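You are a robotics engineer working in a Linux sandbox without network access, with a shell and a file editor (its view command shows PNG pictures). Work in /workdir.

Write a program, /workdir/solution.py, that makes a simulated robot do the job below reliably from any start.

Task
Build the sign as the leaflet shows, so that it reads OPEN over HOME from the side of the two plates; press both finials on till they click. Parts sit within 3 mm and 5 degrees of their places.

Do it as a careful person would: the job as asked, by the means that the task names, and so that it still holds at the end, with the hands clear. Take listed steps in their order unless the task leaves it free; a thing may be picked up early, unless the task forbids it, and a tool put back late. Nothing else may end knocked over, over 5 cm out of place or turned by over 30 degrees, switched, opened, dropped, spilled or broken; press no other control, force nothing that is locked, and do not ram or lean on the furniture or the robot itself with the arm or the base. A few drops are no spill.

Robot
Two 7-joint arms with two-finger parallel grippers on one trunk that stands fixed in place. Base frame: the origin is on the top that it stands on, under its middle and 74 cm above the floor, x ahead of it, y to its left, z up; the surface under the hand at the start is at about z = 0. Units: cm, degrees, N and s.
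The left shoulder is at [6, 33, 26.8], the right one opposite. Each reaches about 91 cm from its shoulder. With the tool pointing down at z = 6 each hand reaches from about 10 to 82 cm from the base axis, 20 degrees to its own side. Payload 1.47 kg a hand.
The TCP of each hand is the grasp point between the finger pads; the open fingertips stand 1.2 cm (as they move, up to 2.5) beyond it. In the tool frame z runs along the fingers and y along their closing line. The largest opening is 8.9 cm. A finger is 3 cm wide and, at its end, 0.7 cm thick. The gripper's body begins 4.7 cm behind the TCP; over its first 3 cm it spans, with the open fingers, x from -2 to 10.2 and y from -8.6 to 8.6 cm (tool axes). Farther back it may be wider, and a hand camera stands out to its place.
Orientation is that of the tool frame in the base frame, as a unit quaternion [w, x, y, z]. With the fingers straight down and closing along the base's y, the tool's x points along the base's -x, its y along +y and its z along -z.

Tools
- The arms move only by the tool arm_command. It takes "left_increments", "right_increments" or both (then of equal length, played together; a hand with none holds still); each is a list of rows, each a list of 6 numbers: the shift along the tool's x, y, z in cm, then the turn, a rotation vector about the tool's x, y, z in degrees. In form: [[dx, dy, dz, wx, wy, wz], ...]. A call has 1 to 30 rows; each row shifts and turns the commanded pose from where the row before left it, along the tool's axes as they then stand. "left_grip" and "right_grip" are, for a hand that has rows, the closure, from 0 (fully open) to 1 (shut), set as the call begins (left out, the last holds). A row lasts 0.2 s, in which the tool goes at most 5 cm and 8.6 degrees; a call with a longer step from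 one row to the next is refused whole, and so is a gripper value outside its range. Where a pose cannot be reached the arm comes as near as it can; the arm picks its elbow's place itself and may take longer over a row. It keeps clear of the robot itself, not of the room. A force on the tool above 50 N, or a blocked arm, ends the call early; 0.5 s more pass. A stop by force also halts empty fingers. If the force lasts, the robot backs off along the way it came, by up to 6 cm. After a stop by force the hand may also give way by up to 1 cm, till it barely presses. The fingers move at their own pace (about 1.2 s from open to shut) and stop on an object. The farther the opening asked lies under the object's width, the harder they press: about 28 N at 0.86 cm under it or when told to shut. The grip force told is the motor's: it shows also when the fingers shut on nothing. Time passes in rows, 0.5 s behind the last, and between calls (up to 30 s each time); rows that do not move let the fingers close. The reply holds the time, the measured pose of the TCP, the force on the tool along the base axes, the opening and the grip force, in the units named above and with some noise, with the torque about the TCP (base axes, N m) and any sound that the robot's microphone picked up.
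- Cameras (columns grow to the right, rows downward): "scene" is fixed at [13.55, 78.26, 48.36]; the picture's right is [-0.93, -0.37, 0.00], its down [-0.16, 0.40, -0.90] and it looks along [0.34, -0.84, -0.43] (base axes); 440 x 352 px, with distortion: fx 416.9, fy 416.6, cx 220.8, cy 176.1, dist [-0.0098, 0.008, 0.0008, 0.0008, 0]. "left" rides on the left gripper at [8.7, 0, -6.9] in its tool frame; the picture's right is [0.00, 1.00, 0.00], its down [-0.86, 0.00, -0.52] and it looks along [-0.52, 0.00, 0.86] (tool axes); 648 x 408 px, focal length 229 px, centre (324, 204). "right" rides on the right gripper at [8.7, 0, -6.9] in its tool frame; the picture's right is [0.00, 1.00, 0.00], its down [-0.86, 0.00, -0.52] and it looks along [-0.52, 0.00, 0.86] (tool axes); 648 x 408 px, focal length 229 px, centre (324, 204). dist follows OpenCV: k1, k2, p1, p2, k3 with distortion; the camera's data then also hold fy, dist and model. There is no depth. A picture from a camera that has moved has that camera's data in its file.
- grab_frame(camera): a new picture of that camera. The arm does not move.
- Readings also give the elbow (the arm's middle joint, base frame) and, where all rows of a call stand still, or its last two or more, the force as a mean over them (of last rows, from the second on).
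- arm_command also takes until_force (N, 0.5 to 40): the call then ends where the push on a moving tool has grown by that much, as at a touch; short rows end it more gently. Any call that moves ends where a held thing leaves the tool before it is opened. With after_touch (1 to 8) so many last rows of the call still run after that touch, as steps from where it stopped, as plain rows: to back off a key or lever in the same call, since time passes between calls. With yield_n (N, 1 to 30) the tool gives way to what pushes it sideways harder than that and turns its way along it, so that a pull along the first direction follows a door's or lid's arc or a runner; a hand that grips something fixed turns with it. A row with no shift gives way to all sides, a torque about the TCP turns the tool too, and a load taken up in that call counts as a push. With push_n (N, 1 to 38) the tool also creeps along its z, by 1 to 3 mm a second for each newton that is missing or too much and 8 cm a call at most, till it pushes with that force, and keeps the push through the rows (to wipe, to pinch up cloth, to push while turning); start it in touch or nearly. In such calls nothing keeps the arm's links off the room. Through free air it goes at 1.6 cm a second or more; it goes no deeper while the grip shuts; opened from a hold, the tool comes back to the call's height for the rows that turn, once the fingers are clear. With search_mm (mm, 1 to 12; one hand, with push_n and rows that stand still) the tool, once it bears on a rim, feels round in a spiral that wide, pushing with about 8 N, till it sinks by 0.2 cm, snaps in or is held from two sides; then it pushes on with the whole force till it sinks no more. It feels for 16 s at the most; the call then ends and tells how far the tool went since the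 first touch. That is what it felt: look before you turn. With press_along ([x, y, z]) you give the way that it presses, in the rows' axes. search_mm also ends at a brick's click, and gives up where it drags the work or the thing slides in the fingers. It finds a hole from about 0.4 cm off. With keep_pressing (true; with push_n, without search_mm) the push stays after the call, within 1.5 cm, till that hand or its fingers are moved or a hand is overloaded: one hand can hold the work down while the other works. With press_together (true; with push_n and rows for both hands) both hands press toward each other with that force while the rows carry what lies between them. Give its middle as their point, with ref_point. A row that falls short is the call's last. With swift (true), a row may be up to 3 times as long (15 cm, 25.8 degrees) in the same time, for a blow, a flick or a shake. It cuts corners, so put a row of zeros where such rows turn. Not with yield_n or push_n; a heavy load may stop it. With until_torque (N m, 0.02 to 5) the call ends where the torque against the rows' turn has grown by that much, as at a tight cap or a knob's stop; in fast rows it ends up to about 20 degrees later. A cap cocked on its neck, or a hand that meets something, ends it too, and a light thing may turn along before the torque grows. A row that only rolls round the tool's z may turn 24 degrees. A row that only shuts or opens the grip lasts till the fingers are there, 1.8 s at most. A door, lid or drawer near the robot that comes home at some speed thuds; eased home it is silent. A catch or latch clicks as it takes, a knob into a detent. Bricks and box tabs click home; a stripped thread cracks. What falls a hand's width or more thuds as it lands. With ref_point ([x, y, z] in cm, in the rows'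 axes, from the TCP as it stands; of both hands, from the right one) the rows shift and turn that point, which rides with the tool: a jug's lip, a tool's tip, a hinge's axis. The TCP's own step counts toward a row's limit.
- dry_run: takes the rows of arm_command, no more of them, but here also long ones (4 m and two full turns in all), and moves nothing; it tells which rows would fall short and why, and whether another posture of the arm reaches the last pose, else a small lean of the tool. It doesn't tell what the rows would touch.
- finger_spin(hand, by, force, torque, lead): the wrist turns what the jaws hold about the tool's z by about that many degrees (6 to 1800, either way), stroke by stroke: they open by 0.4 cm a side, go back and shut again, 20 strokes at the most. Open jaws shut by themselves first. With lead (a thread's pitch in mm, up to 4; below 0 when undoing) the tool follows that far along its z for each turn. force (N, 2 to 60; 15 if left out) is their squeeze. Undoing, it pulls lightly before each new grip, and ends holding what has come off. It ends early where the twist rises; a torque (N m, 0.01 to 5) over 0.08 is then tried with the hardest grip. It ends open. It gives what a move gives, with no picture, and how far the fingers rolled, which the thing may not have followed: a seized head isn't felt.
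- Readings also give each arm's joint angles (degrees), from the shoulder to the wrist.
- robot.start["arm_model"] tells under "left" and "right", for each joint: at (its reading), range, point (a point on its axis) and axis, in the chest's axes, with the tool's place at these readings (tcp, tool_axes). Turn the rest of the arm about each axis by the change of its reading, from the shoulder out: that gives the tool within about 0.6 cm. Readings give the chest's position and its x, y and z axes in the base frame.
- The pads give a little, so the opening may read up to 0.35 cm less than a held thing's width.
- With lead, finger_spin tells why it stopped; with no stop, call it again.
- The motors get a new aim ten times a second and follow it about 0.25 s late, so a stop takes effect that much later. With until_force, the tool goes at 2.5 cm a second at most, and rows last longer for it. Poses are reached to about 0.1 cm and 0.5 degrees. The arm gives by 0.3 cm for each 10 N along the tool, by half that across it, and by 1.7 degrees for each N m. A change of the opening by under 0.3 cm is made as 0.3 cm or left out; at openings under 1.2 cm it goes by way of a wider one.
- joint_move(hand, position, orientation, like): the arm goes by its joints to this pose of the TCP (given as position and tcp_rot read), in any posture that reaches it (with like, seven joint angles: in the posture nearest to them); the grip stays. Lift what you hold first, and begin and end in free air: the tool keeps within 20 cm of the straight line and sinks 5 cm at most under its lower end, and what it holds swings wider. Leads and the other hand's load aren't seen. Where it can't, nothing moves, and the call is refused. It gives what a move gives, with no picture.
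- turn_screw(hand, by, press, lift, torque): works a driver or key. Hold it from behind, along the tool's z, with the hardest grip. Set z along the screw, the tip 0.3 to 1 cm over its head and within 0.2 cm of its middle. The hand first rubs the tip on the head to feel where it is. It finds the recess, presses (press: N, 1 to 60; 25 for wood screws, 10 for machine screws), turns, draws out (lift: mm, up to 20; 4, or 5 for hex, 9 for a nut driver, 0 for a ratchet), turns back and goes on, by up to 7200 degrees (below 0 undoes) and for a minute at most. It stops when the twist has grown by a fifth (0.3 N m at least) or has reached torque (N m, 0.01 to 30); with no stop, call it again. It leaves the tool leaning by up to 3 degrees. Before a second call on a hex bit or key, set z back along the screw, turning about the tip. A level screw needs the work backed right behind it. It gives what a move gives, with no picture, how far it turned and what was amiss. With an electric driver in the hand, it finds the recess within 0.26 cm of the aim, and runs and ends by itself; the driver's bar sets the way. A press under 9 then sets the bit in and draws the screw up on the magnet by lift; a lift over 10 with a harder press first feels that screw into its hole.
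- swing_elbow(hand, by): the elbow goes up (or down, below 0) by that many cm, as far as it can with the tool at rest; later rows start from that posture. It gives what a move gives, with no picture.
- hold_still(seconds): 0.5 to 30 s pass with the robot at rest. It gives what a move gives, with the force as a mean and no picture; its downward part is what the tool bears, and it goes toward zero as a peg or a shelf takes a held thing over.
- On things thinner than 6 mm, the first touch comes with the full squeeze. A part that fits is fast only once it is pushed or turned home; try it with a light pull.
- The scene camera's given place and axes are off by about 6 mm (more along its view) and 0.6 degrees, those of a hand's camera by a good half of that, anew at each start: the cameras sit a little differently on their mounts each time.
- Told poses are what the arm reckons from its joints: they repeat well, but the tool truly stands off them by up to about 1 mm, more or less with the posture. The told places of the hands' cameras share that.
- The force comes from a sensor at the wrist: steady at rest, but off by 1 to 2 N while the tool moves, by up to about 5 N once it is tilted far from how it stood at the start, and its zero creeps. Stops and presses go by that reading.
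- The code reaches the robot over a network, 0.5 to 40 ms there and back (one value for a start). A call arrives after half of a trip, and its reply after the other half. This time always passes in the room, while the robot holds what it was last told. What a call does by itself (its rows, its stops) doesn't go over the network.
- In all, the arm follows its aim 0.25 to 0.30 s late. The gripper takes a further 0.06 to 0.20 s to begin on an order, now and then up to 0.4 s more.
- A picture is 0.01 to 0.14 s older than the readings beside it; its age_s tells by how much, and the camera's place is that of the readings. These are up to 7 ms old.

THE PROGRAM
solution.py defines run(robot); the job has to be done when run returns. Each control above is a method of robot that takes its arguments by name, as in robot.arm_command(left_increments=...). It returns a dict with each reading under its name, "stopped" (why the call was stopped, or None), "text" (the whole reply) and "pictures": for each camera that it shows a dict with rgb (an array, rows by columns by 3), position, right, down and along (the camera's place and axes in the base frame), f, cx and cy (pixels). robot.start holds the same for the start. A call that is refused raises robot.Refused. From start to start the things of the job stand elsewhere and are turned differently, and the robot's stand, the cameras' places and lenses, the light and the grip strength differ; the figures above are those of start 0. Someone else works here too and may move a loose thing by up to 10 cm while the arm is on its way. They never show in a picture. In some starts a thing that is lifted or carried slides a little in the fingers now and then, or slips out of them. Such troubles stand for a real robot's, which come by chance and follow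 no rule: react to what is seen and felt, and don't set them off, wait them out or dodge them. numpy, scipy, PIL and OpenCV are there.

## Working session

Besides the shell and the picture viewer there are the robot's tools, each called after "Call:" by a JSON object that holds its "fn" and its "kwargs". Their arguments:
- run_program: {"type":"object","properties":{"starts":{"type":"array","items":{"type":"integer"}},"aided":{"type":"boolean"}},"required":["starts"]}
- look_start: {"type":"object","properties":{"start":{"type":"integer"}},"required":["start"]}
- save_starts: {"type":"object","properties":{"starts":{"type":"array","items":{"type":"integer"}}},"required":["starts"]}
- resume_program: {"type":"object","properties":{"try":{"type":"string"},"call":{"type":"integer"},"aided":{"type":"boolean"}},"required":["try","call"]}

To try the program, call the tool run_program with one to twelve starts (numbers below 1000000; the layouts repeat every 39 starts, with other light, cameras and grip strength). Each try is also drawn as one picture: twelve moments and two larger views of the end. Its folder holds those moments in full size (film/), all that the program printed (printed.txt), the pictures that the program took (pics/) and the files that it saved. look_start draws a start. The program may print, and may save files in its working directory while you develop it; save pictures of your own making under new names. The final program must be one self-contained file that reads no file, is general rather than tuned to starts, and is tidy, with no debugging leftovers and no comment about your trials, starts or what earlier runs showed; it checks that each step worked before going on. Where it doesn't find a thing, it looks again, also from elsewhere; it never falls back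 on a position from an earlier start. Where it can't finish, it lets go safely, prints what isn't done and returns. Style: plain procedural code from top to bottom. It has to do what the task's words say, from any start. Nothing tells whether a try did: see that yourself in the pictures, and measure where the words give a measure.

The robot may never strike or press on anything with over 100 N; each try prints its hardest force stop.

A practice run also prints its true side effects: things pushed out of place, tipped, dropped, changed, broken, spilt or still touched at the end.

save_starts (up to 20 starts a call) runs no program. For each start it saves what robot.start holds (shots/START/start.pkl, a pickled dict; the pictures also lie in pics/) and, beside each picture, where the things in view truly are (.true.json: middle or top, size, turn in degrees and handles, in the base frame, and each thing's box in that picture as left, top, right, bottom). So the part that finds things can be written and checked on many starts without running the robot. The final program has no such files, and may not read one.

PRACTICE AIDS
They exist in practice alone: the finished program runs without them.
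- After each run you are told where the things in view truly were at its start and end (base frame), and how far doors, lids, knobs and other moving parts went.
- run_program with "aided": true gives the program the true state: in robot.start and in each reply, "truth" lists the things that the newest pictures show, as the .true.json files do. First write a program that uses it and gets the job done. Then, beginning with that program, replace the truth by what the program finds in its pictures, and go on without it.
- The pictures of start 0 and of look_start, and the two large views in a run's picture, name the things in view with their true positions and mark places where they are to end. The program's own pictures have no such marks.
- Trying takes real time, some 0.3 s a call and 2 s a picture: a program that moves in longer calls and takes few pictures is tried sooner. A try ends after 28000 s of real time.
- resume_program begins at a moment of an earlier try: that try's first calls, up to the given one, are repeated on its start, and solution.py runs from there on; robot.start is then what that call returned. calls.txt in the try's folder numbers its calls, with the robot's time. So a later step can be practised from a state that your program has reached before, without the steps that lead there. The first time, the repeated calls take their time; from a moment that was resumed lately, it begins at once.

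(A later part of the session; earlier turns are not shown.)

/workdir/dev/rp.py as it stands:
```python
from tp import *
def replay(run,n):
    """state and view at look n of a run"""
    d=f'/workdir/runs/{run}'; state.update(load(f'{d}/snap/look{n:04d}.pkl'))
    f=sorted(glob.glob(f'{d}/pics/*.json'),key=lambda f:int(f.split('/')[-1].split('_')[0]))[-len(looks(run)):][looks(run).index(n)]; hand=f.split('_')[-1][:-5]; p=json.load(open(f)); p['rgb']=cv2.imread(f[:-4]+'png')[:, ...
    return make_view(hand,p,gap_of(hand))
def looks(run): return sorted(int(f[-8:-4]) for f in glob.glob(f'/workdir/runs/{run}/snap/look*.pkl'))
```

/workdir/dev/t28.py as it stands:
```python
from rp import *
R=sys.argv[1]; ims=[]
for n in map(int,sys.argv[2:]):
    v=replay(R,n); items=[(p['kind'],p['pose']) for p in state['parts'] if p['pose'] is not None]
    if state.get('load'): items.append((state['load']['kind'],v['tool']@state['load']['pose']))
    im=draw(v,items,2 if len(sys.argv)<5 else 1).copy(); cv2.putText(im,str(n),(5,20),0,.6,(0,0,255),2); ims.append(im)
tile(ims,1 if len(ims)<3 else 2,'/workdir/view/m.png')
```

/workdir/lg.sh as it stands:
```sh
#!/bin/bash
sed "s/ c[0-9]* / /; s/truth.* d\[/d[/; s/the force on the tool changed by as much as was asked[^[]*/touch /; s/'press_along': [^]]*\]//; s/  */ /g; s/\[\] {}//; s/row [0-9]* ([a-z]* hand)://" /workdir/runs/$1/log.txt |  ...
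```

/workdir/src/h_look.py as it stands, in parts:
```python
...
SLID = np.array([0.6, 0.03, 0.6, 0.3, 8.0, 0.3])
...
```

Call:
{"fn": "run_program", "kwargs": {"starts": [41,45,48,49,50,51,52,53], "aided": true}}

```text
start 41: the program ran to its end; ended at 557 s after 336 calls; force stops 0; side effects: none; picture: runs/019_start41/film.png
truly, at the start (base frame, cm): sign plinth middle [40.4, 5.8, 1.5], turned -92.0 degrees; letter rail middle [14.9, 6.7, 1.1], turned -74.0 degrees; block letter middle [42.9, 32.4, 3.4], turned -102.0 degrees; block letter middle [24.4, 29.8, 3.4], turned 10.0 degrees; block letter middle [29.5, 44.0, 3.4], turned -20.0 degrees; block letter middle [28.1, 1.8, 3.4], turned -127.0 degrees; block letter middle [26.1, 21.6, 3.4], turned -115.0 degrees; block letter middle [51.3, 34.9, 3.4], turned -106.0 degrees; block letter middle [23.3, 40.0, 3.4], turned 46.0 degrees; block letter middle [51.3, 12.5, 3.4], turned -97.0 degrees; sign post middle [52.0, -20.5, 0.9], turned 96.0 degrees; sign post middle [42.4, -24.1, 0.9], turned 87.0 degrees; day plate middle [34.9, -27.9, 1.8], turned 115.0 degrees; time plate middle [27.1, -11.4, 1.8], turned 162.0 degrees; ball finial middle [64.9, -24.1, 1.3], turned 151.0 degrees; ball finial middle [13.9, -21.9, 1.3], turned 25.0 degrees
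truly, at the end (base frame, cm): sign plinth middle [40.4, 5.8, 1.5], turned -92.0 degrees; letter rail middle [14.9, 6.7, 1.1], turned -74.0 degrees; block letter middle [42.2, 15.0, 4.8], turned -92.0 degrees; block letter middle [24.4, 29.8, 3.4], turned 10.0 degrees; block letter middle [41.9, 2.6, 4.8], turned -92.0 degrees; block letter middle [41.7, -3.6, 4.8], turned -92.0 degrees; block letter middle [42.0, 8.8, 4.8], turned 89.0 degrees; block letter middle [51.3, 34.9, 3.4], turned -106.0 degrees; block letter middle [23.3, 40.0, 3.4], turned 46.0 degrees; block letter middle [51.3, 12.5, 3.4], turned -97.0 degrees; sign post middle [52.0, -20.5, 0.9], turned 96.0 degrees; sign post middle [42.4, 20.7, 7.9], turned -92.0 degrees; day plate middle [34.9, -27.9, 1.8], turned 115.0 degrees; time plate middle [27.1, -11.4, 1.8], turned 162.0 degrees; ball finial middle [64.9, -24.1, 1.3], turned 151.0 degrees; ball finial middle [13.9, -21.9, 1.3], turned 25.0 degrees
Not done: post, rail, finial, finial, O, P, E, N, day, time

start 45: the program ran to its end; ended at 530 s after 313 calls; force stops 0; side effects: none; picture: runs/019_start45/film.png
truly, at the start (base frame, cm): sign plinth middle [38.0, -11.3, 1.5], turned -94.0 degrees; letter rail middle [26.6, -13.0, 1.1], turned -90.0 degrees; block letter middle [24.0, 8.2, 3.4], turned -159.0 degrees; block letter middle [50.4, 28.7, 3.4], turned -145.0 degrees; block letter middle [27.3, 23.6, 3.4], turned 32.0 degrees; block letter middle [49.7, -2.3, 3.4], turned -170.0 degrees; block letter middle [52.3, -12.4, 3.4], turned -96.0 degrees; block letter middle [59.0, 12.9, 3.4], turned 44.0 degrees; block letter middle [13.0, -7.6, 3.4], turned 65.0 degrees; block letter middle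 [17.4, 18.9, 3.4], turned 146.0 degrees; sign post middle [27.5, -42.7, 0.9], turned 53.0 degrees; sign post middle [46.7, -39.5, 0.9], turned 64.0 degrees; day plate middle [19.7, -15.4, 1.8], turned -95.0 degrees; time plate middle [14.1, -16.2, 1.8], turned -120.0 degrees; ball finial middle [53.7, -48.6, 1.3], turned 77.0 degrees; ball finial middle [51.6, -24.2, 1.3], turned -142.0 degrees
truly, at the end (base frame, cm): sign plinth middle [38.0, -11.3, 1.5], turned -94.0 degrees; letter rail middle [26.6, -13.0, 1.1], turned -90.0 degrees; block letter middle [40.3, -2.2, 4.8], turned -94.0 degrees; block letter middle [50.4, 28.7, 3.4], turned -145.0 degrees; block letter middle [39.4, -14.6, 4.8], turned 86.0 degrees; block letter middle [39.0, -20.7, 4.8], turned -94.0 degrees; block letter middle [39.8, -8.4, 4.8], turned -94.0 degrees; block letter middle [59.0, 12.9, 3.4], turned 44.0 degrees; block letter middle [13.0, -7.6, 3.4], turned 65.0 degrees; block letter middle [17.4, 18.9, 3.4], turned 146.0 degrees; sign post middle [27.5, -42.7, 0.9], turned 53.0 degrees; sign post middle [46.7, -39.5, 0.9], turned 64.0 degrees; day plate middle [19.7, -15.4, 1.8], turned -95.0 degrees; time plate middle [14.1, -16.2, 1.8], turned -120.0 degrees; ball finial middle [53.7, -48.6, 1.3], turned 77.0 degrees; ball finial middle [51.6, -24.2, 1.3], turned -142.0 degrees
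Not done: post, post, rail, finial, finial, O, P, E, N, day, time

start 48: the program ran to its end; ended at 359 s after 230 calls; force stops 0; side effects: none; picture: runs/019_start48/film.png
truly, at the start (base frame, cm): sign plinth middle [38.8, -3.2, 1.5], turned -92.0 degrees; letter rail middle [16.7, 5.9, 1.1], turned 71.0 degrees; block letter middle [37.8, 19.5, 3.4], turned 141.0 degrees; block letter middle [40.6, 36.6, 3.4], turned 52.0 degrees; block letter middle [59.9, 26.2, 3.4], turned 39.0 degrees; block letter middle [38.1, 28.3, 3.4], turned -152.0 degrees; block letter middle [48.8, 22.7, 3.4], turned 70.0 degrees; block letter middle [45.1, 29.8, 3.4], turned -6.0 degrees; block letter middle [31.9, 26.8, 3.4], turned 12.0 degrees; block letter middle [51.2, -1.1, 3.4], turned -85.0 degrees; sign post middle [34.5, -30.8, 0.9], turned 91.0 degrees; sign post middle [44.5, -31.0, 0.9], turned 119.0 degrees; day plate middle [24.2, -21.9, 1.8], turned -176.0 degrees; time plate middle [17.1, -27.6, 1.8], turned 150.0 degrees; ball finial middle [61.4, -32.7, 1.3], turned -156.0 degrees; ball finial middle [55.8, -33.0, 1.3], turned -18.0 degrees
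truly, at the end (base frame, cm): sign plinth middle [38.8, -3.2, 1.5], turned -92.0 degrees; letter rail middle [40.5, -3.3, 11.9], turned 88.0 degrees; block letter middle [40.7, 6.1, 4.8], turned -92.0 degrees; block letter middle [40.6, 36.6, 3.4], turned 52.0 degrees; block letter middle [40.3, -6.3, 4.8], turned -92.0 degrees; block letter middle [40.2, -12.5, 4.8], turned -92.0 degrees; block letter middle [40.5, -0.2, 4.8], turned 88.0 degrees; block letter middle [45.1, 29.8, 3.4], turned -6.0 degrees; block letter middle [31.9, 26.8, 3.4], turned 12.0 degrees; block letter middle [51.2, -1.1, 3.4], turned -85.0 degrees; sign post middle [39.9, -18.2, 7.9], turned 88.0 degrees; sign post middle [40.9, 11.7, 7.9], turned -2.0 degrees; day plate middle [24.2, -21.9, 1.8], turned -176.0 degrees; time plate middle [17.1, -27.6, 1.8], turned 150.0 degrees; ball finial middle [61.5, -33.0, 1.3], turned -85.0 degrees; ball finial middle [39.9, -18.2, 14.8], turned -35.0 degrees
Not done: finial, O, P, E, N, day, time

start 49: the program ran to its end; ended at 688 s after 352 calls; force stops 0; side effects: none; picture: runs/019_start49/film.png
truly, at the start (base frame, cm): sign plinth middle [39.3, -10.8, 1.5], turned -86.0 degrees; letter rail middle [27.9, -8.1, 1.1], turned -90.0 degrees; block letter middle [51.1, -14.7, 3.4], turned 15.0 degrees; block letter middle [5.7, 18.8, 3.4], turned -126.0 degrees; block letter middle [28.5, 14.2, 3.4], turned 62.0 degrees; block letter middle [11.9, -2.3, 3.4], turned -4.0 degrees; block letter middle [50.5, 8.8, 3.4], turned -80.0 degrees; block letter middle [33.5, 32.2, 3.4], turned 43.0 degrees; block letter middle [62.9, 22.3, 3.4], turned 123.0 degrees; block letter middle [37.0, 17.3, 3.4], turned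 -40.0 degrees; sign post middle [39.6, -38.0, 0.9], turned 77.0 degrees; sign post middle [48.9, -39.2, 0.9], turned 70.0 degrees; day plate middle [22.2, -33.8, 1.8], turned 143.0 degrees; time plate middle [21.6, -11.4, 1.8], turned 46.0 degrees; ball finial middle [59.4, -35.6, 1.3], turned -138.0 degrees; ball finial middle [65.8, -38.4, 1.3], turned -39.0 degrees
truly, at the end (base frame, cm): sign plinth middle [39.3, -10.8, 1.5], turned -86.0 degrees; letter rail middle [27.9, -8.1, 1.1], turned -90.0 degrees; block letter middle [40.2, -1.4, 4.8], turned 94.0 degrees; block letter middle [5.7, 18.8, 3.4], turned -126.0 degrees; block letter middle [41.1, -13.8, 4.8], turned -86.0 degrees; block letter middle [11.9, -2.3, 3.4], turned -4.0 degrees; block letter middle [40.7, -7.6, 4.8], turned -86.0 degrees; block letter middle [33.5, 32.2, 3.4], turned 43.0 degrees; block letter middle [41.5, -20.0, 4.8], turned -86.0 degrees; block letter middle [37.0, 17.3, 3.4], turned -40.0 degrees; sign post middle [39.6, -38.0, 0.9], turned 77.0 degrees; sign post middle [48.9, -39.2, 0.9], turned 70.0 degrees; day plate middle [22.2, -33.8, 1.8], turned 143.0 degrees; time plate middle [21.6, -11.4, 1.8], turned 46.0 degrees; ball finial middle [59.4, -35.6, 1.3], turned -138.0 degrees; ball finial middle [65.8, -38.4, 1.3], turned -39.0 degrees
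Not done: post, post, rail, finial, finial, O, P, E, N, day, time

start 50: the program ran to its end; ended at 541 s after 303 calls; force stops 0; side effects: none; picture: runs/019_start50/film.png
truly, at the start (base frame, cm): sign plinth middle [39.0, -13.0, 1.5], turned -90.0 degrees; letter rail middle [24.2, -17.7, 1.1], turned -94.0 degrees; block letter middle [15.6, 18.5, 3.4], turned 104.0 degrees; block letter middle [51.0, 20.3, 3.4], turned -148.0 degrees; block letter middle [33.2, 11.6, 3.4], turned -171.0 degrees; block letter middle [49.7, 3.8, 3.4], turned 164.0 degrees; block letter middle [39.1, 12.3, 3.4], turned -112.0 degrees; block letter middle [28.6, 25.5, 3.4], turned 124.0 degrees; block letter middle [47.9, 10.6, 3.4], turned -82.0 degrees; block letter middle [43.4, 19.5, 3.4], turned 57.0 degrees; sign post middle [40.4, -40.6, 0.9], turned 97.0 degrees; sign post middle [45.4, -43.9, 0.9], turned 90.0 degrees; day plate middle [52.3, -41.6, 1.8], turned 69.0 degrees; time plate middle [32.2, -36.9, 1.8], turned 45.0 degrees; ball finial middle [49.6, -20.3, 1.3], turned 60.0 degrees; ball finial middle [21.8, -39.4, 1.3], turned 65.0 degrees
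truly, at the end (base frame, cm): sign plinth middle [39.0, -13.0, 1.5], turned -90.0 degrees; letter rail middle [24.2, -17.7, 1.1], turned -94.0 degrees; block letter middle [40.6, -3.7, 4.8], turned 90.0 degrees; block letter middle [40.6, -9.9, 4.8], turned 90.0 degrees; block letter middle [40.6, -16.1, 4.8], turned 90.0 degrees; block letter middle [49.7, 3.8, 3.4], turned 164.0 degrees; block letter middle [39.1, 12.3, 3.4], turned -112.0 degrees; block letter middle [28.6, 25.5, 3.4], turned 124.0 degrees; block letter middle [40.6, -22.3, 4.8], turned -90.0 degrees; block letter middle [43.4, 19.5, 3.4], turned 57.0 degrees; sign post middle [40.4, -40.6, 0.9], turned 97.0 degrees; sign post middle [45.4, -43.9, 0.9], turned 90.0 degrees; day plate middle [52.3, -41.6, 1.8], turned 69.0 degrees; time plate middle [32.2, -36.9, 1.8], turned 45.0 degrees; ball finial middle [49.6, -20.3, 1.3], turned 60.0 degrees; ball finial middle [21.8, -39.4, 1.3], turned 65.0 degrees
Not done: post, post, rail, finial, finial, O, P, E, N, day, time

start 51: the program ran to its end; ended at 169 s after 64 calls; force stops 0; side effects: none; picture: runs/019_start51/film.png
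truly, at the start (base frame, cm): sign plinth middle [37.0, -3.2, 1.5], turned -89.0 degrees; letter rail middle [26.2, -5.0, 1.1], turned -90.0 degrees; block letter middle [47.0, 27.7, 3.4], turned -150.0 degrees; block letter middle [25.9, 20.7, 3.4], turned 176.0 degrees; block letter middle [41.0, 28.2, 3.4], turned -74.0 degrees; block letter middle [38.1, 21.1, 3.4], turned -102.0 degrees; block letter middle [18.9, 25.7, 3.4], turned 65.0 degrees; block letter middle [31.9, 28.6, 3.4], turned 56.0 degrees; block letter middle [48.0, 8.0, 3.4], turned -104.0 degrees; block letter middle [15.3, 19.1, 3.4], turned 138.0 degrees; sign post middle [50.8, -26.1, 0.9], turned 102.0 degrees; sign post middle [46.1, -29.9, 0.9], turned 90.0 degrees; day plate middle [18.5, -9.7, 1.8], turned -68.0 degrees; time plate middle [39.6, -29.1, 1.8], turned -180.0 degrees; ball finial middle [20.6, -26.1, 1.3], turned 57.0 degrees; ball finial middle [51.9, -37.5, 1.3], turned -158.0 degrees
truly, at the end (base frame, cm): sign plinth middle [37.0, -3.2, 1.5], turned -89.0 degrees; letter rail middle [26.2, -5.0, 1.1], turned -90.0 degrees; block letter middle [51.2, 10.7, 1.7], turned -137.0 degrees; block letter middle [25.9, 20.7, 3.4], turned 176.0 degrees; block letter middle [41.0, 28.2, 3.4], turned -74.0 degrees; block letter middle [38.1, 21.1, 3.4], turned -102.0 degrees; block letter middle [18.9, 25.7, 3.4], turned 65.0 degrees; block letter middle [31.9, 28.6, 3.4], turned 56.0 degrees; block letter middle [51.4, 6.3, 0.8], turned -106.0 degrees; block letter middle [15.3, 19.1, 3.4], turned 138.0 degrees; sign post middle [50.8, -26.1, 0.9], turned 102.0 degrees; sign post middle [46.1, -29.9, 0.9], turned 90.0 degrees; day plate middle [18.5, -9.7, 1.8], turned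 -68.0 degrees; time plate middle [39.6, -29.1, 1.8], turned -180.0 degrees; ball finial middle [20.6, -26.1, 1.3], turned 57.0 degrees; ball finial middle [51.9, -37.5, 1.3], turned -158.0 degrees
Not done: H, O, M, E, post, post, rail, finial, finial, O, P, E, N, day, time

start 52: the program ran to its end; ended at 844 s after 445 calls; force stops 0; side effects: none; picture: runs/019_start52/film.png
truly, at the start (base frame, cm): sign plinth middle [39.0, -13.0, 1.5], turned -90.0 degrees; letter rail middle [27.3, -8.5, 1.1], turned -90.0 degrees; block letter middle [49.3, -11.5, 3.4], turned -130.0 degrees; block letter middle [36.5, 12.1, 3.4], turned -94.0 degrees; block letter middle [49.8, 9.2, 3.4], turned 103.0 degrees; block letter middle [41.5, 17.7, 3.4], turned 39.0 degrees; block letter middle [15.9, -8.7, 3.4], turned 155.0 degrees; block letter middle [49.8, 18.4, 3.4], turned 96.0 degrees; block letter middle [34.4, 20.7, 3.4], turned -22.0 degrees; sign post middle [39.0, -42.5, 0.9], turned 89.0 degrees; sign post middle [52.9, -42.3, 0.9], turned 100.0 degrees; day plate middle [21.0, -19.5, 1.8], turned 111.0 degrees; time plate middle [51.1, -19.4, 1.8], turned 96.0 degrees; ball finial middle [26.8, -47.1, 1.3], turned -116.0 degrees; ball finial middle [25.9, -37.5, 1.3], turned 99.0 degrees; sign leaflet middle [63.6, -9.9, 13.3], turned -90.0 degrees
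truly, at the end (base frame, cm): sign plinth middle [39.0, -13.0, 1.5], turned -90.0 degrees; letter rail middle [27.3, -8.5, 1.1], turned -90.0 degrees; block letter middle [40.6, -3.7, 4.8], turned -90.0 degrees; block letter middle [17.8, 6.5, 3.4], turned -15.0 degrees; block letter middle [40.6, -16.0, 4.8], turned 90.0 degrees; block letter middle [40.6, -22.2, 4.8], turned -90.0 degrees; block letter middle [40.6, -9.9, 4.8], turned -90.0 degrees; block letter middle [15.9, -8.7, 3.4], turned 155.0 degrees; block letter middle [49.8, 18.4, 3.4], turned 96.0 degrees; block letter middle [34.4, 20.7, 3.4], turned -22.0 degrees; sign post middle [40.6, 2.0, 7.9], turned -90.0 degrees; sign post middle [40.6, -28.0, 7.9], turned 90.0 degrees; day plate middle [21.0, -19.5, 1.8], turned 111.0 degrees; time plate middle [51.1, -19.4, 1.8], turned 96.0 degrees; ball finial middle [26.8, -47.1, 1.3], turned -116.0 degrees; ball finial middle [25.9, -37.5, 1.3], turned 99.0 degrees
Not done: rail, finial, finial, O, P, E, N, day, time

start 53: the program ran to its end; ended at 531 s after 311 calls; force stops 0; side effects: none; picture: runs/019_start53/film.png
truly, at the start (base frame, cm): sign plinth middle [38.5, -16.3, 1.5], turned -90.0 degrees; letter rail middle [26.9, -19.7, 1.1], turned -91.0 degrees; block letter middle [54.1, 19.6, 3.4], turned -35.0 degrees; block letter middle [45.9, 22.7, 3.4], turned -82.0 degrees; block letter middle [32.0, 11.0, 3.4], turned -121.0 degrees; block letter middle [20.4, 17.3, 3.4], turned -145.0 degrees; block letter middle [49.3, -9.1, 3.4], turned 109.0 degrees; block letter middle [38.6, 9.7, 3.4], turned -46.0 degrees; block letter middle [21.7, 3.3, 3.4], turned 28.0 degrees; block letter middle [20.4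, 27.1, 3.4], turned -39.0 degrees; sign post middle [40.0, -43.5, 0.9], turned 90.0 degrees; sign post middle [55.1, -41.9, 0.9], turned 109.0 degrees; day plate middle [18.9, -35.4, 1.8], turned -72.0 degrees; time plate middle [13.2, -13.5, 1.8], turned -22.0 degrees; ball finial middle [35.1, -41.4, 1.3], turned -124.0 degrees; ball finial middle [49.6, -27.6, 1.3], turned -15.0 degrees
truly, at the end (base frame, cm): sign plinth middle [38.5, -16.3, 1.5], turned -90.0 degrees; letter rail middle [26.9, -19.7, 1.1], turned -91.0 degrees; block letter middle [40.1, -7.0, 4.8], turned -90.0 degrees; block letter middle [45.9, 22.7, 3.4], turned -82.0 degrees; block letter middle [40.2, -19.4, 4.8], turned -89.0 degrees; block letter middle [20.4, 17.3, 3.4], turned -145.0 degrees; block letter middle [40.1, -13.1, 4.8], turned 90.0 degrees; block letter middle [38.6, 9.7, 3.4], turned -46.0 degrees; block letter middle [40.2, -25.6, 4.8], turned -90.0 degrees; block letter middle [20.4, 27.1, 3.4], turned -39.0 degrees; sign post middle [40.0, -43.5, 0.9], turned 90.0 degrees; sign post middle [55.1, -41.9, 0.9], turned 109.0 degrees; day plate middle [18.9, -35.4, 1.8], turned -72.0 degrees; time plate middle [13.2, -13.5, 1.8], turned -22.0 degrees; ball finial middle [35.1, -41.4, 1.3], turned -124.0 degrees; ball finial middle [49.6, -27.6, 1.3], turned -15.0 degrees
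Not done: post, post, rail, finial, finial, O, P, E, N, day, time
```

```bash
cd /workdir; for s in 41 45 48 49 50 52 53; do echo "--- $s"; ./lg.sh 019_start$s 150 | tac | sed '/=== STEP/q' | tac | grep -v "see_held\|see_sign" | head -9; done
```

```text
--- 41
152 t234 === STEP 6 post
152 t234 plan_carry post right cost 4.7 grip [-2.29 0. 6.42][155.9 -0. 90. ] out [0. 0. 8.]
158 t246 still_there True post 0.83 [ 51.31 -14.33 0.9 ] d[-0.07 0.28 0. ] yaw 96.0 tilt 90
160 t248 still_there True post 0.76 [ 51.3 -14.32 0.9 ] d[-0.04 0.28 0. ] yaw 96.0 tilt 90
162 t250 still_there False post 0.67 [ 51.3 -14.32 0.9 ] d[-0.04 0.28 0. ] yaw 96.0 tilt 90
172 t266 locate 4v post[ 51.2 -14.2 0.9]0.77/410
172 t266 find_again ['post'] True near [ 52.07 -20.62 0.9 ] fallen False
172 t266 take post False
172 t266 plan_carry post right cost 4.3 grip [-2.29 -0. 6.42][-155.9 -0. -90. ] out [0. 0. 8.]
--- 45
131 t226 === STEP 5 post
131 t226 plan_carry post right cost 5.2 grip [-2.29 -0. 6.42][-155.9 -0. -90. ] out [0. 0. 8.]
131 t226 plan_carry post right cost 4.1 grip [-2.29 0. 6.42][155.9 -0. 90. ] out [0. 0. 8.]
136 t236 still_there True post 0.81 [ 49.33 -33.64 0.9 ] d[ 0.17 0. -0. ] yaw 64.0 tilt 90
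138 t238 still_there True post 0.82 [ 49.33 -33.65 0.9 ] d[ 0.16 0.02 -0. ] yaw 64.0 tilt 90
140 t240 still_there False post 0.66 [ 49.33 -33.65 0.9 ] d[ 0.16 0.02 -0. ] yaw 64.0 tilt 90
150 t254 locate 4v post[ 49.3 -33.5 0.9]0.78/473
150 t254 find_again ['post'] True near [ 46.56 -39.44 0.9 ] fallen False
150 t254 take post False
--- 48
228 t349 === STEP 9 finial
228 t349 plan_carry finial none
228 t349 stopovers 24
228 t349 plan_carry finial none
228 t349 move_over finial False
228 t349 clear_round finial False
230 t359 END
--- 49
175 t351 === STEP 5 post
175 t351 plan_carry post right cost 4.6 grip [-2.29 0. 6.42][155.9 -0. 90. ] out [0. 0. 8.]
175 t351 plan_carry post right cost 5.5 grip [-2.29 0. 6.42][155.9 -0. 90. ] out [0. 0. 8.]
182 t368 still_there True post 0.79 [ 40.88 -31.75 0.9 ] d[ 0.14 0.1 -0. ] yaw 77.0 tilt 90
184 t370 still_there True post 0.80 [ 40.87 -31.83 0.9 ] d[ 0.14 0.18 -0. ] yaw 77.0 tilt 90
186 t372 still_there False post 0.70 [ 40.87 -31.83 0.9 ] d[ 0.14 0.18 -0. ] yaw 77.0 tilt 90
196 t387 locate 4v post[ 40.8 -31.7 0.9]0.74/393
196 t387 find_again ['post'] True near [ 39.51 -38.06 0.9 ] fallen False
196 t387 take post False
--- 50
126 t216 === STEP 5 post
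126 t216 plan_carry post right cost 4.4 grip [-2.29 0. 6.42][155.9 -0. 90. ] out [0. 0. 8.]
126 t216 plan_carry post right cost 8.5 grip [-2.17 0. 4.68][142.8 -0. 109.6] out [0. 0. 8.]
133 t232 still_there True post 0.84 [ 39.56 -34.16 0.9 ] d[ 0.03 0.01 -0. ] yaw 97.0 tilt 90
135 t233 still_there True post 0.79 [ 39.6 -34.16 0.9 ] d[ 0.03 0.01 -0. ] yaw 97.0 tilt 90
137 t235 still_there False post 0.68 [ 39.6 -34.16 0.9 ] d[ 0.03 0.01 -0. ] yaw 97.0 tilt 90
147 t249 locate 4v post[ 39.6 -34.1 0.9]0.80/495
147 t249 find_again ['post'] True near [ 40.39 -40.58 0.9 ] fallen False
147 t249 take post False
--- 52
214 t346 === STEP 7 rail
214 t346 plan_carry rail left cost 0.4 grip [-0. -0. 2.84][ -0. 180. 0.] out [0. 0. 8.]
221 t370 still_there True rail 0.93 [27.35 -8.39 -0. ] d[-0.05 -0.11 0. ] yaw -90.0 tilt 0
223 t372 still_there True rail 0.93 [27.37 -8.39 -0. ] d[-0.07 -0.11 0. ] yaw -90.0 tilt 0
225 t374 still_there False rail 0.89 [27.37 -8.39 -0. ] d[-0.07 -0.11 0. ] yaw -90.0 tilt 0
238 t400 locate 4v rail[27.4 -8.5 -0. ]0.93/3356
238 t400 find_again ['rail'] True near [27.43 -8.52 1.1 ] fallen False
238 t400 take rail False
238 t400 plan_carry rail left cost 0.4 grip [ 0. -0. 2.84][ -0. -180. -0.] out [0. 0. 8.]
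--- 53
123 t205 === STEP 5 post
123 t205 plan_carry post right cost 6.1 grip [-2.29 0. 4.92][155.9 -0. 90. ] out [0. 0. 8.]
123 t205 plan_carry post right cost 10.3 grip [-2.29 0. 4.92][155.9 -0. 90. ] out [0. 0. 8.]
130 t219 still_there True post 0.82 [ 52.93 -35.84 0.9 ] d[ 0.04 0.08 -0. ] yaw 109.0 tilt 90
132 t221 still_there True post 0.77 [ 52.95 -35.86 0.9 ] d[ 0.03 0.11 -0. ] yaw 109.0 tilt 90
134 t223 still_there False post 0.67 [ 52.95 -35.86 0.9 ] d[ 0.03 0.11 -0. ] yaw 109.0 tilt 90
145 t239 locate 4v post[ 53. -35.8 0.9]0.83/437
145 t239 find_again ['post'] True near [ 55.14 -41.93 0.9 ] fallen False
145 t239 take post False
```

```bash
cd /workdir && ./lg.sh 019_start51 230
```

```text
0 t0 find_plinth (True, '[36.79 -2.81 0. ][ -0. -0. -88.7]')
27 t40 calibrate [0.17 0.19 0.78][ 0.2 -0.6 -0.1] [-0.42 0.13 -0.06][ 0.2 -0.1 0.5]
27 t40 locate 12v rail[26.1 -5. -0. ]0.94/3621
27 t40 locate 12v day[18.4 -9.7 -0. ]0.91/1950
27 t40 locate 12v time[ 39.4 -29.2 0. ]0.71/1314
27 t40 locate 12v post[ 49.4 -19.8 0.9]0.80/1541 post[ 46. -23.4 0.9]0.78/261
27 t40 locate 12v finial[ 50.2 -38.2 1.2]0.58/59 finial[ 21.4 -24.6 1.2]0.68/1362
27 t40 locate 12v H[47.1 27.6 0. ]0.57/64 O[18.9 25.6 -0. ]0.58/371 M[41. 28.1 0. ]0.64/63 E[47.9 7.9 0. ]0.57/137 O[25.9 20.7 -0. ]0.60/236 P[32. 28.6 0. ]0.67/211 E[38.1 21.1 0. ]0.62/107 N[15.2 19.1 -0. ]0.51/157
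27 t40 === STEP 1 H
27 t40 plan_carry H left cost 0.4 grip [0. 0. 6.19][ -0. -180. 0.] out [0. 0. 8.]
33 t81 still_there True H 0.75 [47.06 27.58 0. ] d[-0.06 0.12 -0.05] yaw -150.0 tilt 0
35 t83 still_there True H 0.62 [47.1 27.61 0. ] d[-0.1 0.09 -0.05] yaw -150.0 tilt 0
37 t85 still_there True H 0.78 [47.1 27.64 0. ] d[-0.1 0.06 -0.05] yaw -150.0 tilt 0
40 t88 see_held 0.75 moved [-0.01 -0. -0.01][-0. -0.2 -0. ] d[-0.05 0.08 0.03] yaw -149.0 tilt 0
40 t88 take H True
42 t90 joint_move l {} stop: ft hand): the held thing left the tool; the commanded pose is now the measured [46.89, 19.81, 30.41] F [-0.3, 0.2, -0.1] gap 0.0 ['heard: thud'] {'heard': 'thud', 'stopped (left hand)': 'the held thing
42 t93 travel FAILED left [ 17.9 -7.2 -3.6 112. 6.8 78.4 -16.6] -> [ 39.75 0.46 0.01 136.34 -0.25 43.37 130.8 ]
42 t93 holding LOST H gap 0.0 at [46.87 19.74 30.4 ]
42 t93 holding LOST H gap 0.0 at [46.87 19.74 30.4 ]
42 t93 holding LOST H gap 0.0 at [46.87 19.74 30.4 ]
57 t117 locate 4v H[48.8 12.8 0.9]0.41/1182
62 t141 locate 5v H[48.9 12.9 0.9]0.37/1156
62 t141 find_again ['H'] True near [46.87 19.74 30.4 ] fallen True
62 t141 give_up_load None
62 t141 plan_carry H none
62 t141 stopovers 24
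62 t141 plan_carry H none
62 t141 move_over H False
62 t141 plan_carry E none
62 t141 move_over E False
62 t141 clear_round H False
64 t169 END
```

```bash
cd /workdir && cat > ev.sh <<'E'
#!/bin/bash
# unusual events of runs
for d in "$@"; do echo "--- $d $(tail -1 runs/$d/printed.txt | cut -c1-60)"; ./lg.sh $d ${W:-170} | grep -E "LOST|SLID|vanished|still_there False|REFUSED|FAILED|sits False|search_mm|MISSING|NONE|shut_in|move_over|clear_round|thud|feel_in (False|None)|press|find_sign|passed its limit|blocked|LOGERR|give_up" | grep -v -E "${X:-zzzz}" | sed "s/arm_command . {'push_n': 8, 'search_mm': 3, } stop: */SEARCH /; s/ gap [0-9.]* *$//; s/{'stopped.*//" | uniq -f2; done
E
chmod +x ev.sh; X="still_there False (post|rail) 0.[5-9]" ./ev.sh $(cd runs; ls -d 019*| grep -v 51)
```

```text
--- 019_start41 Not done: post, rail, finial, finial, O, P, E, N, day, time
--- 019_start45 Not done: post, post, rail, finial, finial, O, P, E, N, day,
42 t93 see_held 0.80 moved [0.33 0.01 0.03][-0.1 0.7 -0. ] SLID d[ 0.14 -0.12 0.11] yaw -94.0 tilt 0
74 t132 SEARCH it sank and bears again, or is held from two sides; the comm [39.82, -8.44, 7.7] F [0.2, 0.5, 0.9] gap 1.4 []
--- 019_start48 Not done: finial, O, P, E, N, day, time
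210 t328 REFUSED joint_move it found no way there; nothing moved
214 t332 travel FAILED right [ 24.1 -30.7 -27.6 156.4 71.2 -8.4 -52.1] -> [ 6.53 9.04 -0.11 113.79 23.37 90.51 31.25]
215 t332 REFUSED joint_move it found no way there; nothing moved
228 t349 move_over finial False
228 t349 clear_round finial False
--- 019_start49 Not done: post, post, rail, finial, finial, O, P, E, N, day,
51 t116 SEARCH it sank and bears again, or is held from two sides; the comm [40.19, -1.34, 7.61] F [-0.2, 0.0, 0.9]
69 t145 see_held 0.65 moved [0.13 0.01 0.36][-0. 3.9 0. ] SLID d[-0.09 0.16 0.33] yaw -86.0 tilt 1
74 t149 SEARCH None [40.72, -7.35, 7.64] F [-10.6, 0.5, 9.7] gap 1.39 [] {'the left tool went since the first touch': [0.12, 
97 t191 SEARCH None [41.04, -13.77, 7.84] F [3.3, 2.9, 6.5] gap 1.39 [] {'the left tool went since the first touch': [-0.09, 
116 t238 see_held 0.56 moved [0.03 0.01 0.95][-0. 14.8 0. ] SLID d[-0. -0.79 0.46] yaw -86.0 tilt 1
123 t245 SEARCH None [41.67, -21.47, 8.88] F [1.6, -2.2, 7.5] gap 1.45 [] {'the left tool went since the first touch': [0.02,
123 t262 feel_in False
133 t271 SEARCH it sank and bears again, or is held from two sides; the comm [41.49, -21.44, 8.88] F [-0.2, 0.6, 0.0]
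133 t279 feel_in False
140 t284 see_held 0.61 moved [ 0.63 0.01 -0.38][-0. 3.5 0. ] SLID d[-0.03 -0.38 0.08] yaw -86.0 tilt 16
143 t288 SEARCH None [41.83, -21.77, 8.44] F [-2.9, -2.5, 6.1] gap 1.39 [] {'left hand out of reach, approached as far as the
143 t305 feel_in False
148 t313 see_held 0.62 moved [-0.73 0. 0.12][-0. -0.3 0. ] SLID d[1.06 0.01 0.11] yaw 0.0 tilt 23
152 t318 give_up_load None
172 t344 SEARCH it sank and bears again, or is held from two sides; the comm [41.49, -19.87, 7.53] F [0.3, 0.0, 1.0]
--- 019_start50 Not done: post, post, rail, finial, finial, O, P, E, N, day,
50 t91 SEARCH it sank and bears again, or is held from two sides; the comm [40.59, -4.09, 8.06] F [-0.2, -1.0, 1.3]
90 t155 REFUSED joint_move it found no way there; nothing moved
123 t195 SEARCH None [40.57, -22.22, 7.59] F [0.6, -0.2, 7.8] gap 1.4 [] {'the left tool went since the first touch': [-0.07,
--- 019_start52 Not done: rail, finial, finial, O, P, E, N, day, time
52 t98 SEARCH it sank and bears again, or is held from two sides; the comm [40.57, -3.7, 7.63] F [0.1, 0.0, 1.0] gap 1.4 [] 
75 t130 SEARCH it sank and bears again, or is held from two sides; the comm [40.56, -9.79, 7.59] F [0.4, -0.2, 1.0]
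145 t241 move_over post True
--- 019_start53 Not done: post, post, rail, finial, finial, O, P, E, N, day,
51 t96 SEARCH it sank and bears again, or is held from two sides; the comm [40.11, -6.83, 7.62] F [0.0, 0.4, 0.4] gap 1.4 []
74 t124 SEARCH it sank and bears again, or is held from two sides; the comm [40.29, -13.09, 7.55] F [-0.3, 0.9, 0.7]
97 t165 SEARCH it sank and bears again, or is held from two sides; the comm [40.19, -19.3, 7.55] F [0.0, 0.7, 0.3] gap 1.4 [
```

View /workdir/runs/019_start51/film.png

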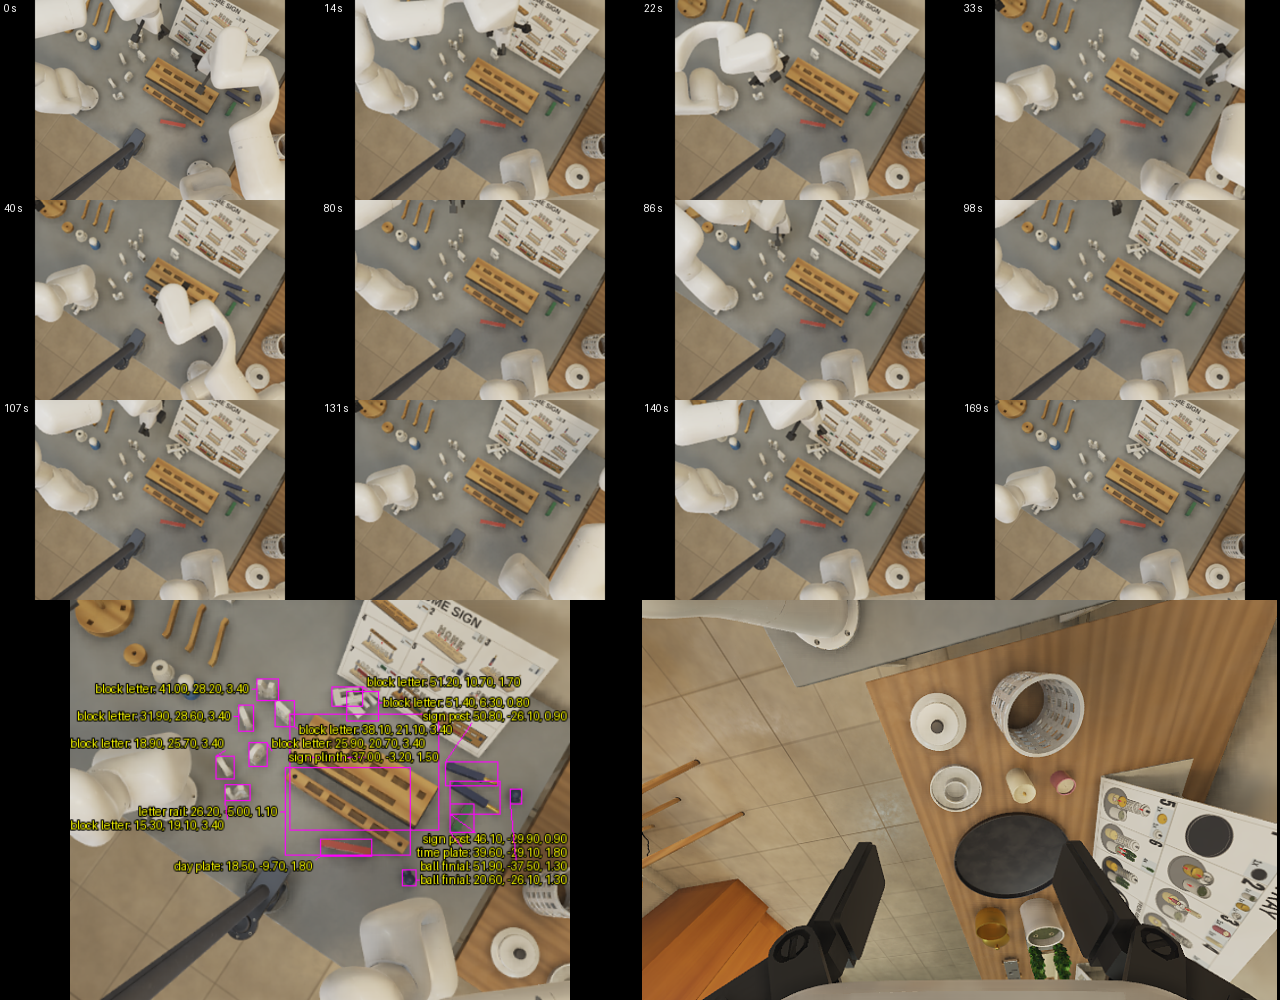

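```bash
cd /workdir && ./lg.sh 019_start49 150 | awk '$1>=40 && $1<=135' | grep -v "still_there\|plan_carry\|take\|confirm\|above" | sed 's/{.stopped.*//' | cut -d' ' -f1,3-
```

```text
42 see_held 0.55 moved [-0.04 0.01 0.02][-0. -0.3 0. ] d[-0.08 0.03 0. ] yaw 15.0 tilt 0
44 see_held 0.74 moved [-0.01 0.01 0. ][-0. -0.2 0. ] d[-0.01 -0.04 0.01] yaw 94.0 tilt 1
44 see_sign 0.95 of 981 [-0.07 0.13 -0.06][-0. 0. 0.]
44 aim miss [-0.04 -0.14 4.19] [ 0.18 0.16 -0.27]
46 see_held 0.75 moved [-0.01 0. 0. ][-0. -0.1 0. ] d[-0.06 0.05 0.01] yaw 94.0 tilt 1
46 see_sign 0.95 of 1020 [ 0.02 -0. -0.06][-0. 0. 0.]
46 aim miss [ 0.01 -0.01 2.89] [0.27 0.18 0.28]
48 see_held 0.74 moved [-0. -0. -0.01][ 0. -0.1 0. ] d[-0.08 -0.02 0.06] yaw 94.0 tilt 1
48 see_sign 0.96 of 1059 [ 0. -0.01 -0.06][-0. 0. -0.]
48 aim miss [ 0.03 -0.04 2.05] [0.21 0.02 0.12]
50 arm_command l {'until_force': 5} stop:  touch [40.24, -1.38, 9.11] F [-0.3, -0.1, 0.1] gap 1.39 [] 
51 arm_command l {'push_n': 8, 'search_mm': 3, } stop:  it sank and bears again, or is held from two sides; the comm [40.19, -1.34, 7.61] F [-0.2
51 feel_in True
54 see_sign 0.94 of 865 [-0.01 0.04 -0.03][ 0. 0. -0.]
54 sits True H 0.62 [-0.01 -0.01 0.08][-0. -0.4 -0.2] d[-0.09 0.04 -0.05] yaw 94.0 tilt 0
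54 === STEP 2 O
64 see_held 0.53 moved [-0.23 -0. 0.03][ 0. -0.9 -0. ] d[-0.12 0.11 0.02] yaw -80.0 tilt 0
67 see_held 0.55 moved [-0. 0. 0.02][-0. -0.2 0. ] d[-0.1 0.11 -0.04] yaw -86.0 tilt 1
67 see_sign 0.90 of 985 [ 0.06 -0.04 0. ][-0.1 -0.1 -0.1]
67 aim miss [0.1 0.07 4.1 ] [-0.11 0.13 0.31]
69 see_held 0.65 moved [0.13 0.01 0.36][-0. 3.9 0. ] SLID d[-0.09 0.16 0.33] yaw -86.0 tilt 1
69 see_sign 0.92 of 1017 [ 0.01 -0. 0.02][-0.1 -0.1 -0. ]
69 aim miss [ 0. -0.29 2.53] [3.81 0.41 0.28]
71 see_held 0.62 moved [ 0.02 -0. -0.01][ 0. 0. -0.] d[-0.12 0.15 0.27] yaw -86.0 tilt 3
71 see_sign 0.87 of 1055 [-0.02 0.01 0.02][-0.1 -0.1 -0. ]
71 aim miss [0.01 0.01 1.97] [ 0.14 -0.04 0.01]
73 arm_command l {'until_force': 5} stop:  touch [40.63, -7.19, 9.09] F [0.3, -0.3, -0.1] gap 1.39 [] 
74 arm_command l {'push_n': 8, 'search_mm': 3, } stop: None [40.72, -7.35, 7.64] F [-10.6, 0.5, 9.7] gap 1.39 [] {'the left tool went since the f
74 feel_in True
77 see_sign 0.91 of 1038 [0.04 0.01 0.04][-0. -0.2 0. ]
77 sits True O 0.69 [-0.01 -0. 0.01][ 0.2 -0.1 -0.7] d[-0.02 0.12 -0.05] yaw -86.0 tilt 0
77 === STEP 3 M
87 see_held 0.77 moved [-0.02 0. -0.01][-0. -0.5 0. ] d[-0.05 0.14 0.03] yaw 62.0 tilt 0
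90 see_held 0.69 moved [0.14 0.01 0.07][-0. 0.4 0. ] d[-0.02 0.05 -0.14] yaw -86.0 tilt 2
90 see_sign 0.92 of 1034 [-0.13 0.02 -0.04][-0. 0.2 0. ]
90 aim miss [ 0.06 -0.24 4.03] [-0.55 0.08 -0.04]
92 see_held 0.64 moved [-0. -0. 0.02][0. 0.1 0. ] d[-0.09 0.13 -0.09] yaw -86.0 tilt 2
92 see_sign 0.93 of 1091 [ 0.03 -0.01 0.01][-0. 0.2 0. ]
92 aim miss [ 0.03 -0.01 2.84] [-0.21 -0.09 -0.06]
94 see_held 0.70 moved [-0. -0. 0.02][0. 0.1 0. ] d[-0.11 0.09 -0.11] yaw -86.0 tilt 2
94 see_sign 0.92 of 1097 [ 0.01 0.01 -0.04][0. 0.2 0. ]
94 aim miss [0.03 0.05 2. ] [-0.3 -0.1 -0.1]
96 arm_command l {'until_force': 5} stop:  touch [41.08, -13.63, 9.28] F [0.1, 0.1, -0.1] gap 1.39 [] 
97 arm_command l {'push_n': 8, 'search_mm': 3, } stop: None [41.04, -13.77, 7.84] F [3.3, 2.9, 6.5] gap 1.39 [] {'the left tool went since the fi
97 feel_in True
100 see_sign 0.90 of 1040 [-0.03 -0.01 -0.05][0.1 0.1 0.1]
100 sits True M 0.70 [0.01 0.01 0.11][0.2 0.9 0.6] d[-0.07 -0.03 -0.05] yaw -86.0 tilt 0
100 === STEP 4 E
112 see_held 0.57 moved [-0.01 -0.01 -0.02][ 0. -0.4 -0. ] d[-0.07 0.1 -0.01] yaw 124.0 tilt 0
116 see_held 0.56 moved [0.03 0.01 0.95][-0. 14.8 0. ] SLID d[-0. -0.79 0.46] yaw -86.0 tilt 1
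116 see_sign 0.92 of 741 [ 0.01 0.01 -0. ][ 0. 0.1 -0.1]
116 aim miss [-0.06 1.8 3.44] [-14.89 -0.94 0.15]
118 see_held 0.57 moved [-0.01 0. 0. ][-0. -0.1 -0. ] d[-0.04 -0.8 0.21] yaw -86.0 tilt 16
118 see_sign 0.91 of 698 [0.04 0.03 0.01][ 0. 0.2 -0.1]
118 aim miss [ 0.02 -0. 3.04] [ 0.26 -0.1 0.26]
120 see_held 0.53 moved [-0. 0. 0.01][-0. -0. 0.] d[-0.02 -0.81 0.25] yaw -86.0 tilt 16
120 see_sign 0.91 of 710 [ 0.01 -0.01 -0. ][0. 0.2 0.1]
120 aim miss [-0. 0.02 2.02] [ 0.26 -0.09 0.2 ]
122 arm_command l {'until_force': 5} stop:  touch [41.65, -21.62, 8.94] F [-0.4, 1.9, 0.6] gap 1.39 [] 
123 arm_command l {'push_n': 8, 'search_mm': 3, } stop: None [41.67, -21.47, 8.88] F [1.6, -2.2, 7.5] gap 1.45 [] {'the left tool went since the 
123 feel_in False
126 see_held 0.53 moved [-0.04 -0. -0.01][ 0. -0.3 -0. ] d[-0.01 -0.83 0.31] yaw -86.0 tilt 17
126 see_sign 0.90 of 684 [0.01 0.01 0.01][ 0. 0.1 -0. ]
126 aim miss [ 0.09 -0.06 4.14] [0.25 0.25 0.03]
128 see_held 0.57 moved [-0.03 0. -0.01][ 0. -0.3 -0. ] d[ 0.02 -0.92 0.31] yaw -86.0 tilt 17
128 see_sign 0.89 of 714 [-0. -0.01 0.02][-0. 0.1 0. ]
128 aim miss [-0.06 0.02 2.74] [ 0.34 -0.25 0.03]
130 see_held 0.54 moved [-0.02 0. -0.01][-0. -0.3 0. ] d[-0.01 -0.88 0.29] yaw -86.0 tilt 16
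130 see_sign 0.89 of 718 [0.01 0. 0. ][ 0. 0.2 -0. ]
130 aim miss [-0.01 0.01 1.98] [0.09 0.12 0. ]
132 arm_command l {'until_force': 5} stop:  touch [41.62, -21.49, 8.88] F [-0.3, 2.0, -0.2] gap 1.39 [] 
133 arm_command l {'push_n': 8, 'search_mm': 3, } stop:  it sank and bears again, or is held from two sides; the comm [41.49, -21.44, 8.88] F [-0
133 feel_in False
```

```bash
cd /workdir/dev && export OMP_NUM_THREADS=1 && grep calibrate ../runs/019_start49/log.txt; python3 t28.py 019_start49 65 69 112 116 118 120
```

```text
27 t40 c10 calibrate [ 0.34  0.07 -0.52][-0.4 -0.2 -0.2] [ 0.26 -0.46 -0.28][-0.1 -0.4  0. ]Traceback (most recent call last):
  File "/workdir/dev/t28.py", line 4, in <module>
    v=replay(R,n); items=[(p['kind'],p['pose']) for p in state['parts'] if p['pose'] is not None]
  File "/workdir/dev/rp.py", line 4, in replay
    d=f'/workdir/runs/{run}'; state.update(load(f'{d}/snap/look{n:04d}.pkl'))
                                           ~~~~^^^^^^^^^^^^^^^^^^^^^^^^^^^^^
  File "/workdir/dev/lib.py", line 6, in load
    def load(f): return pickle.load(open(f,'rb'))
                                    ~~~~^^^^^^^^
FileNotFoundError: [Errno 2] No such file or directory: '/workdir/runs/019_start49/snap/look0065.pkl'
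```

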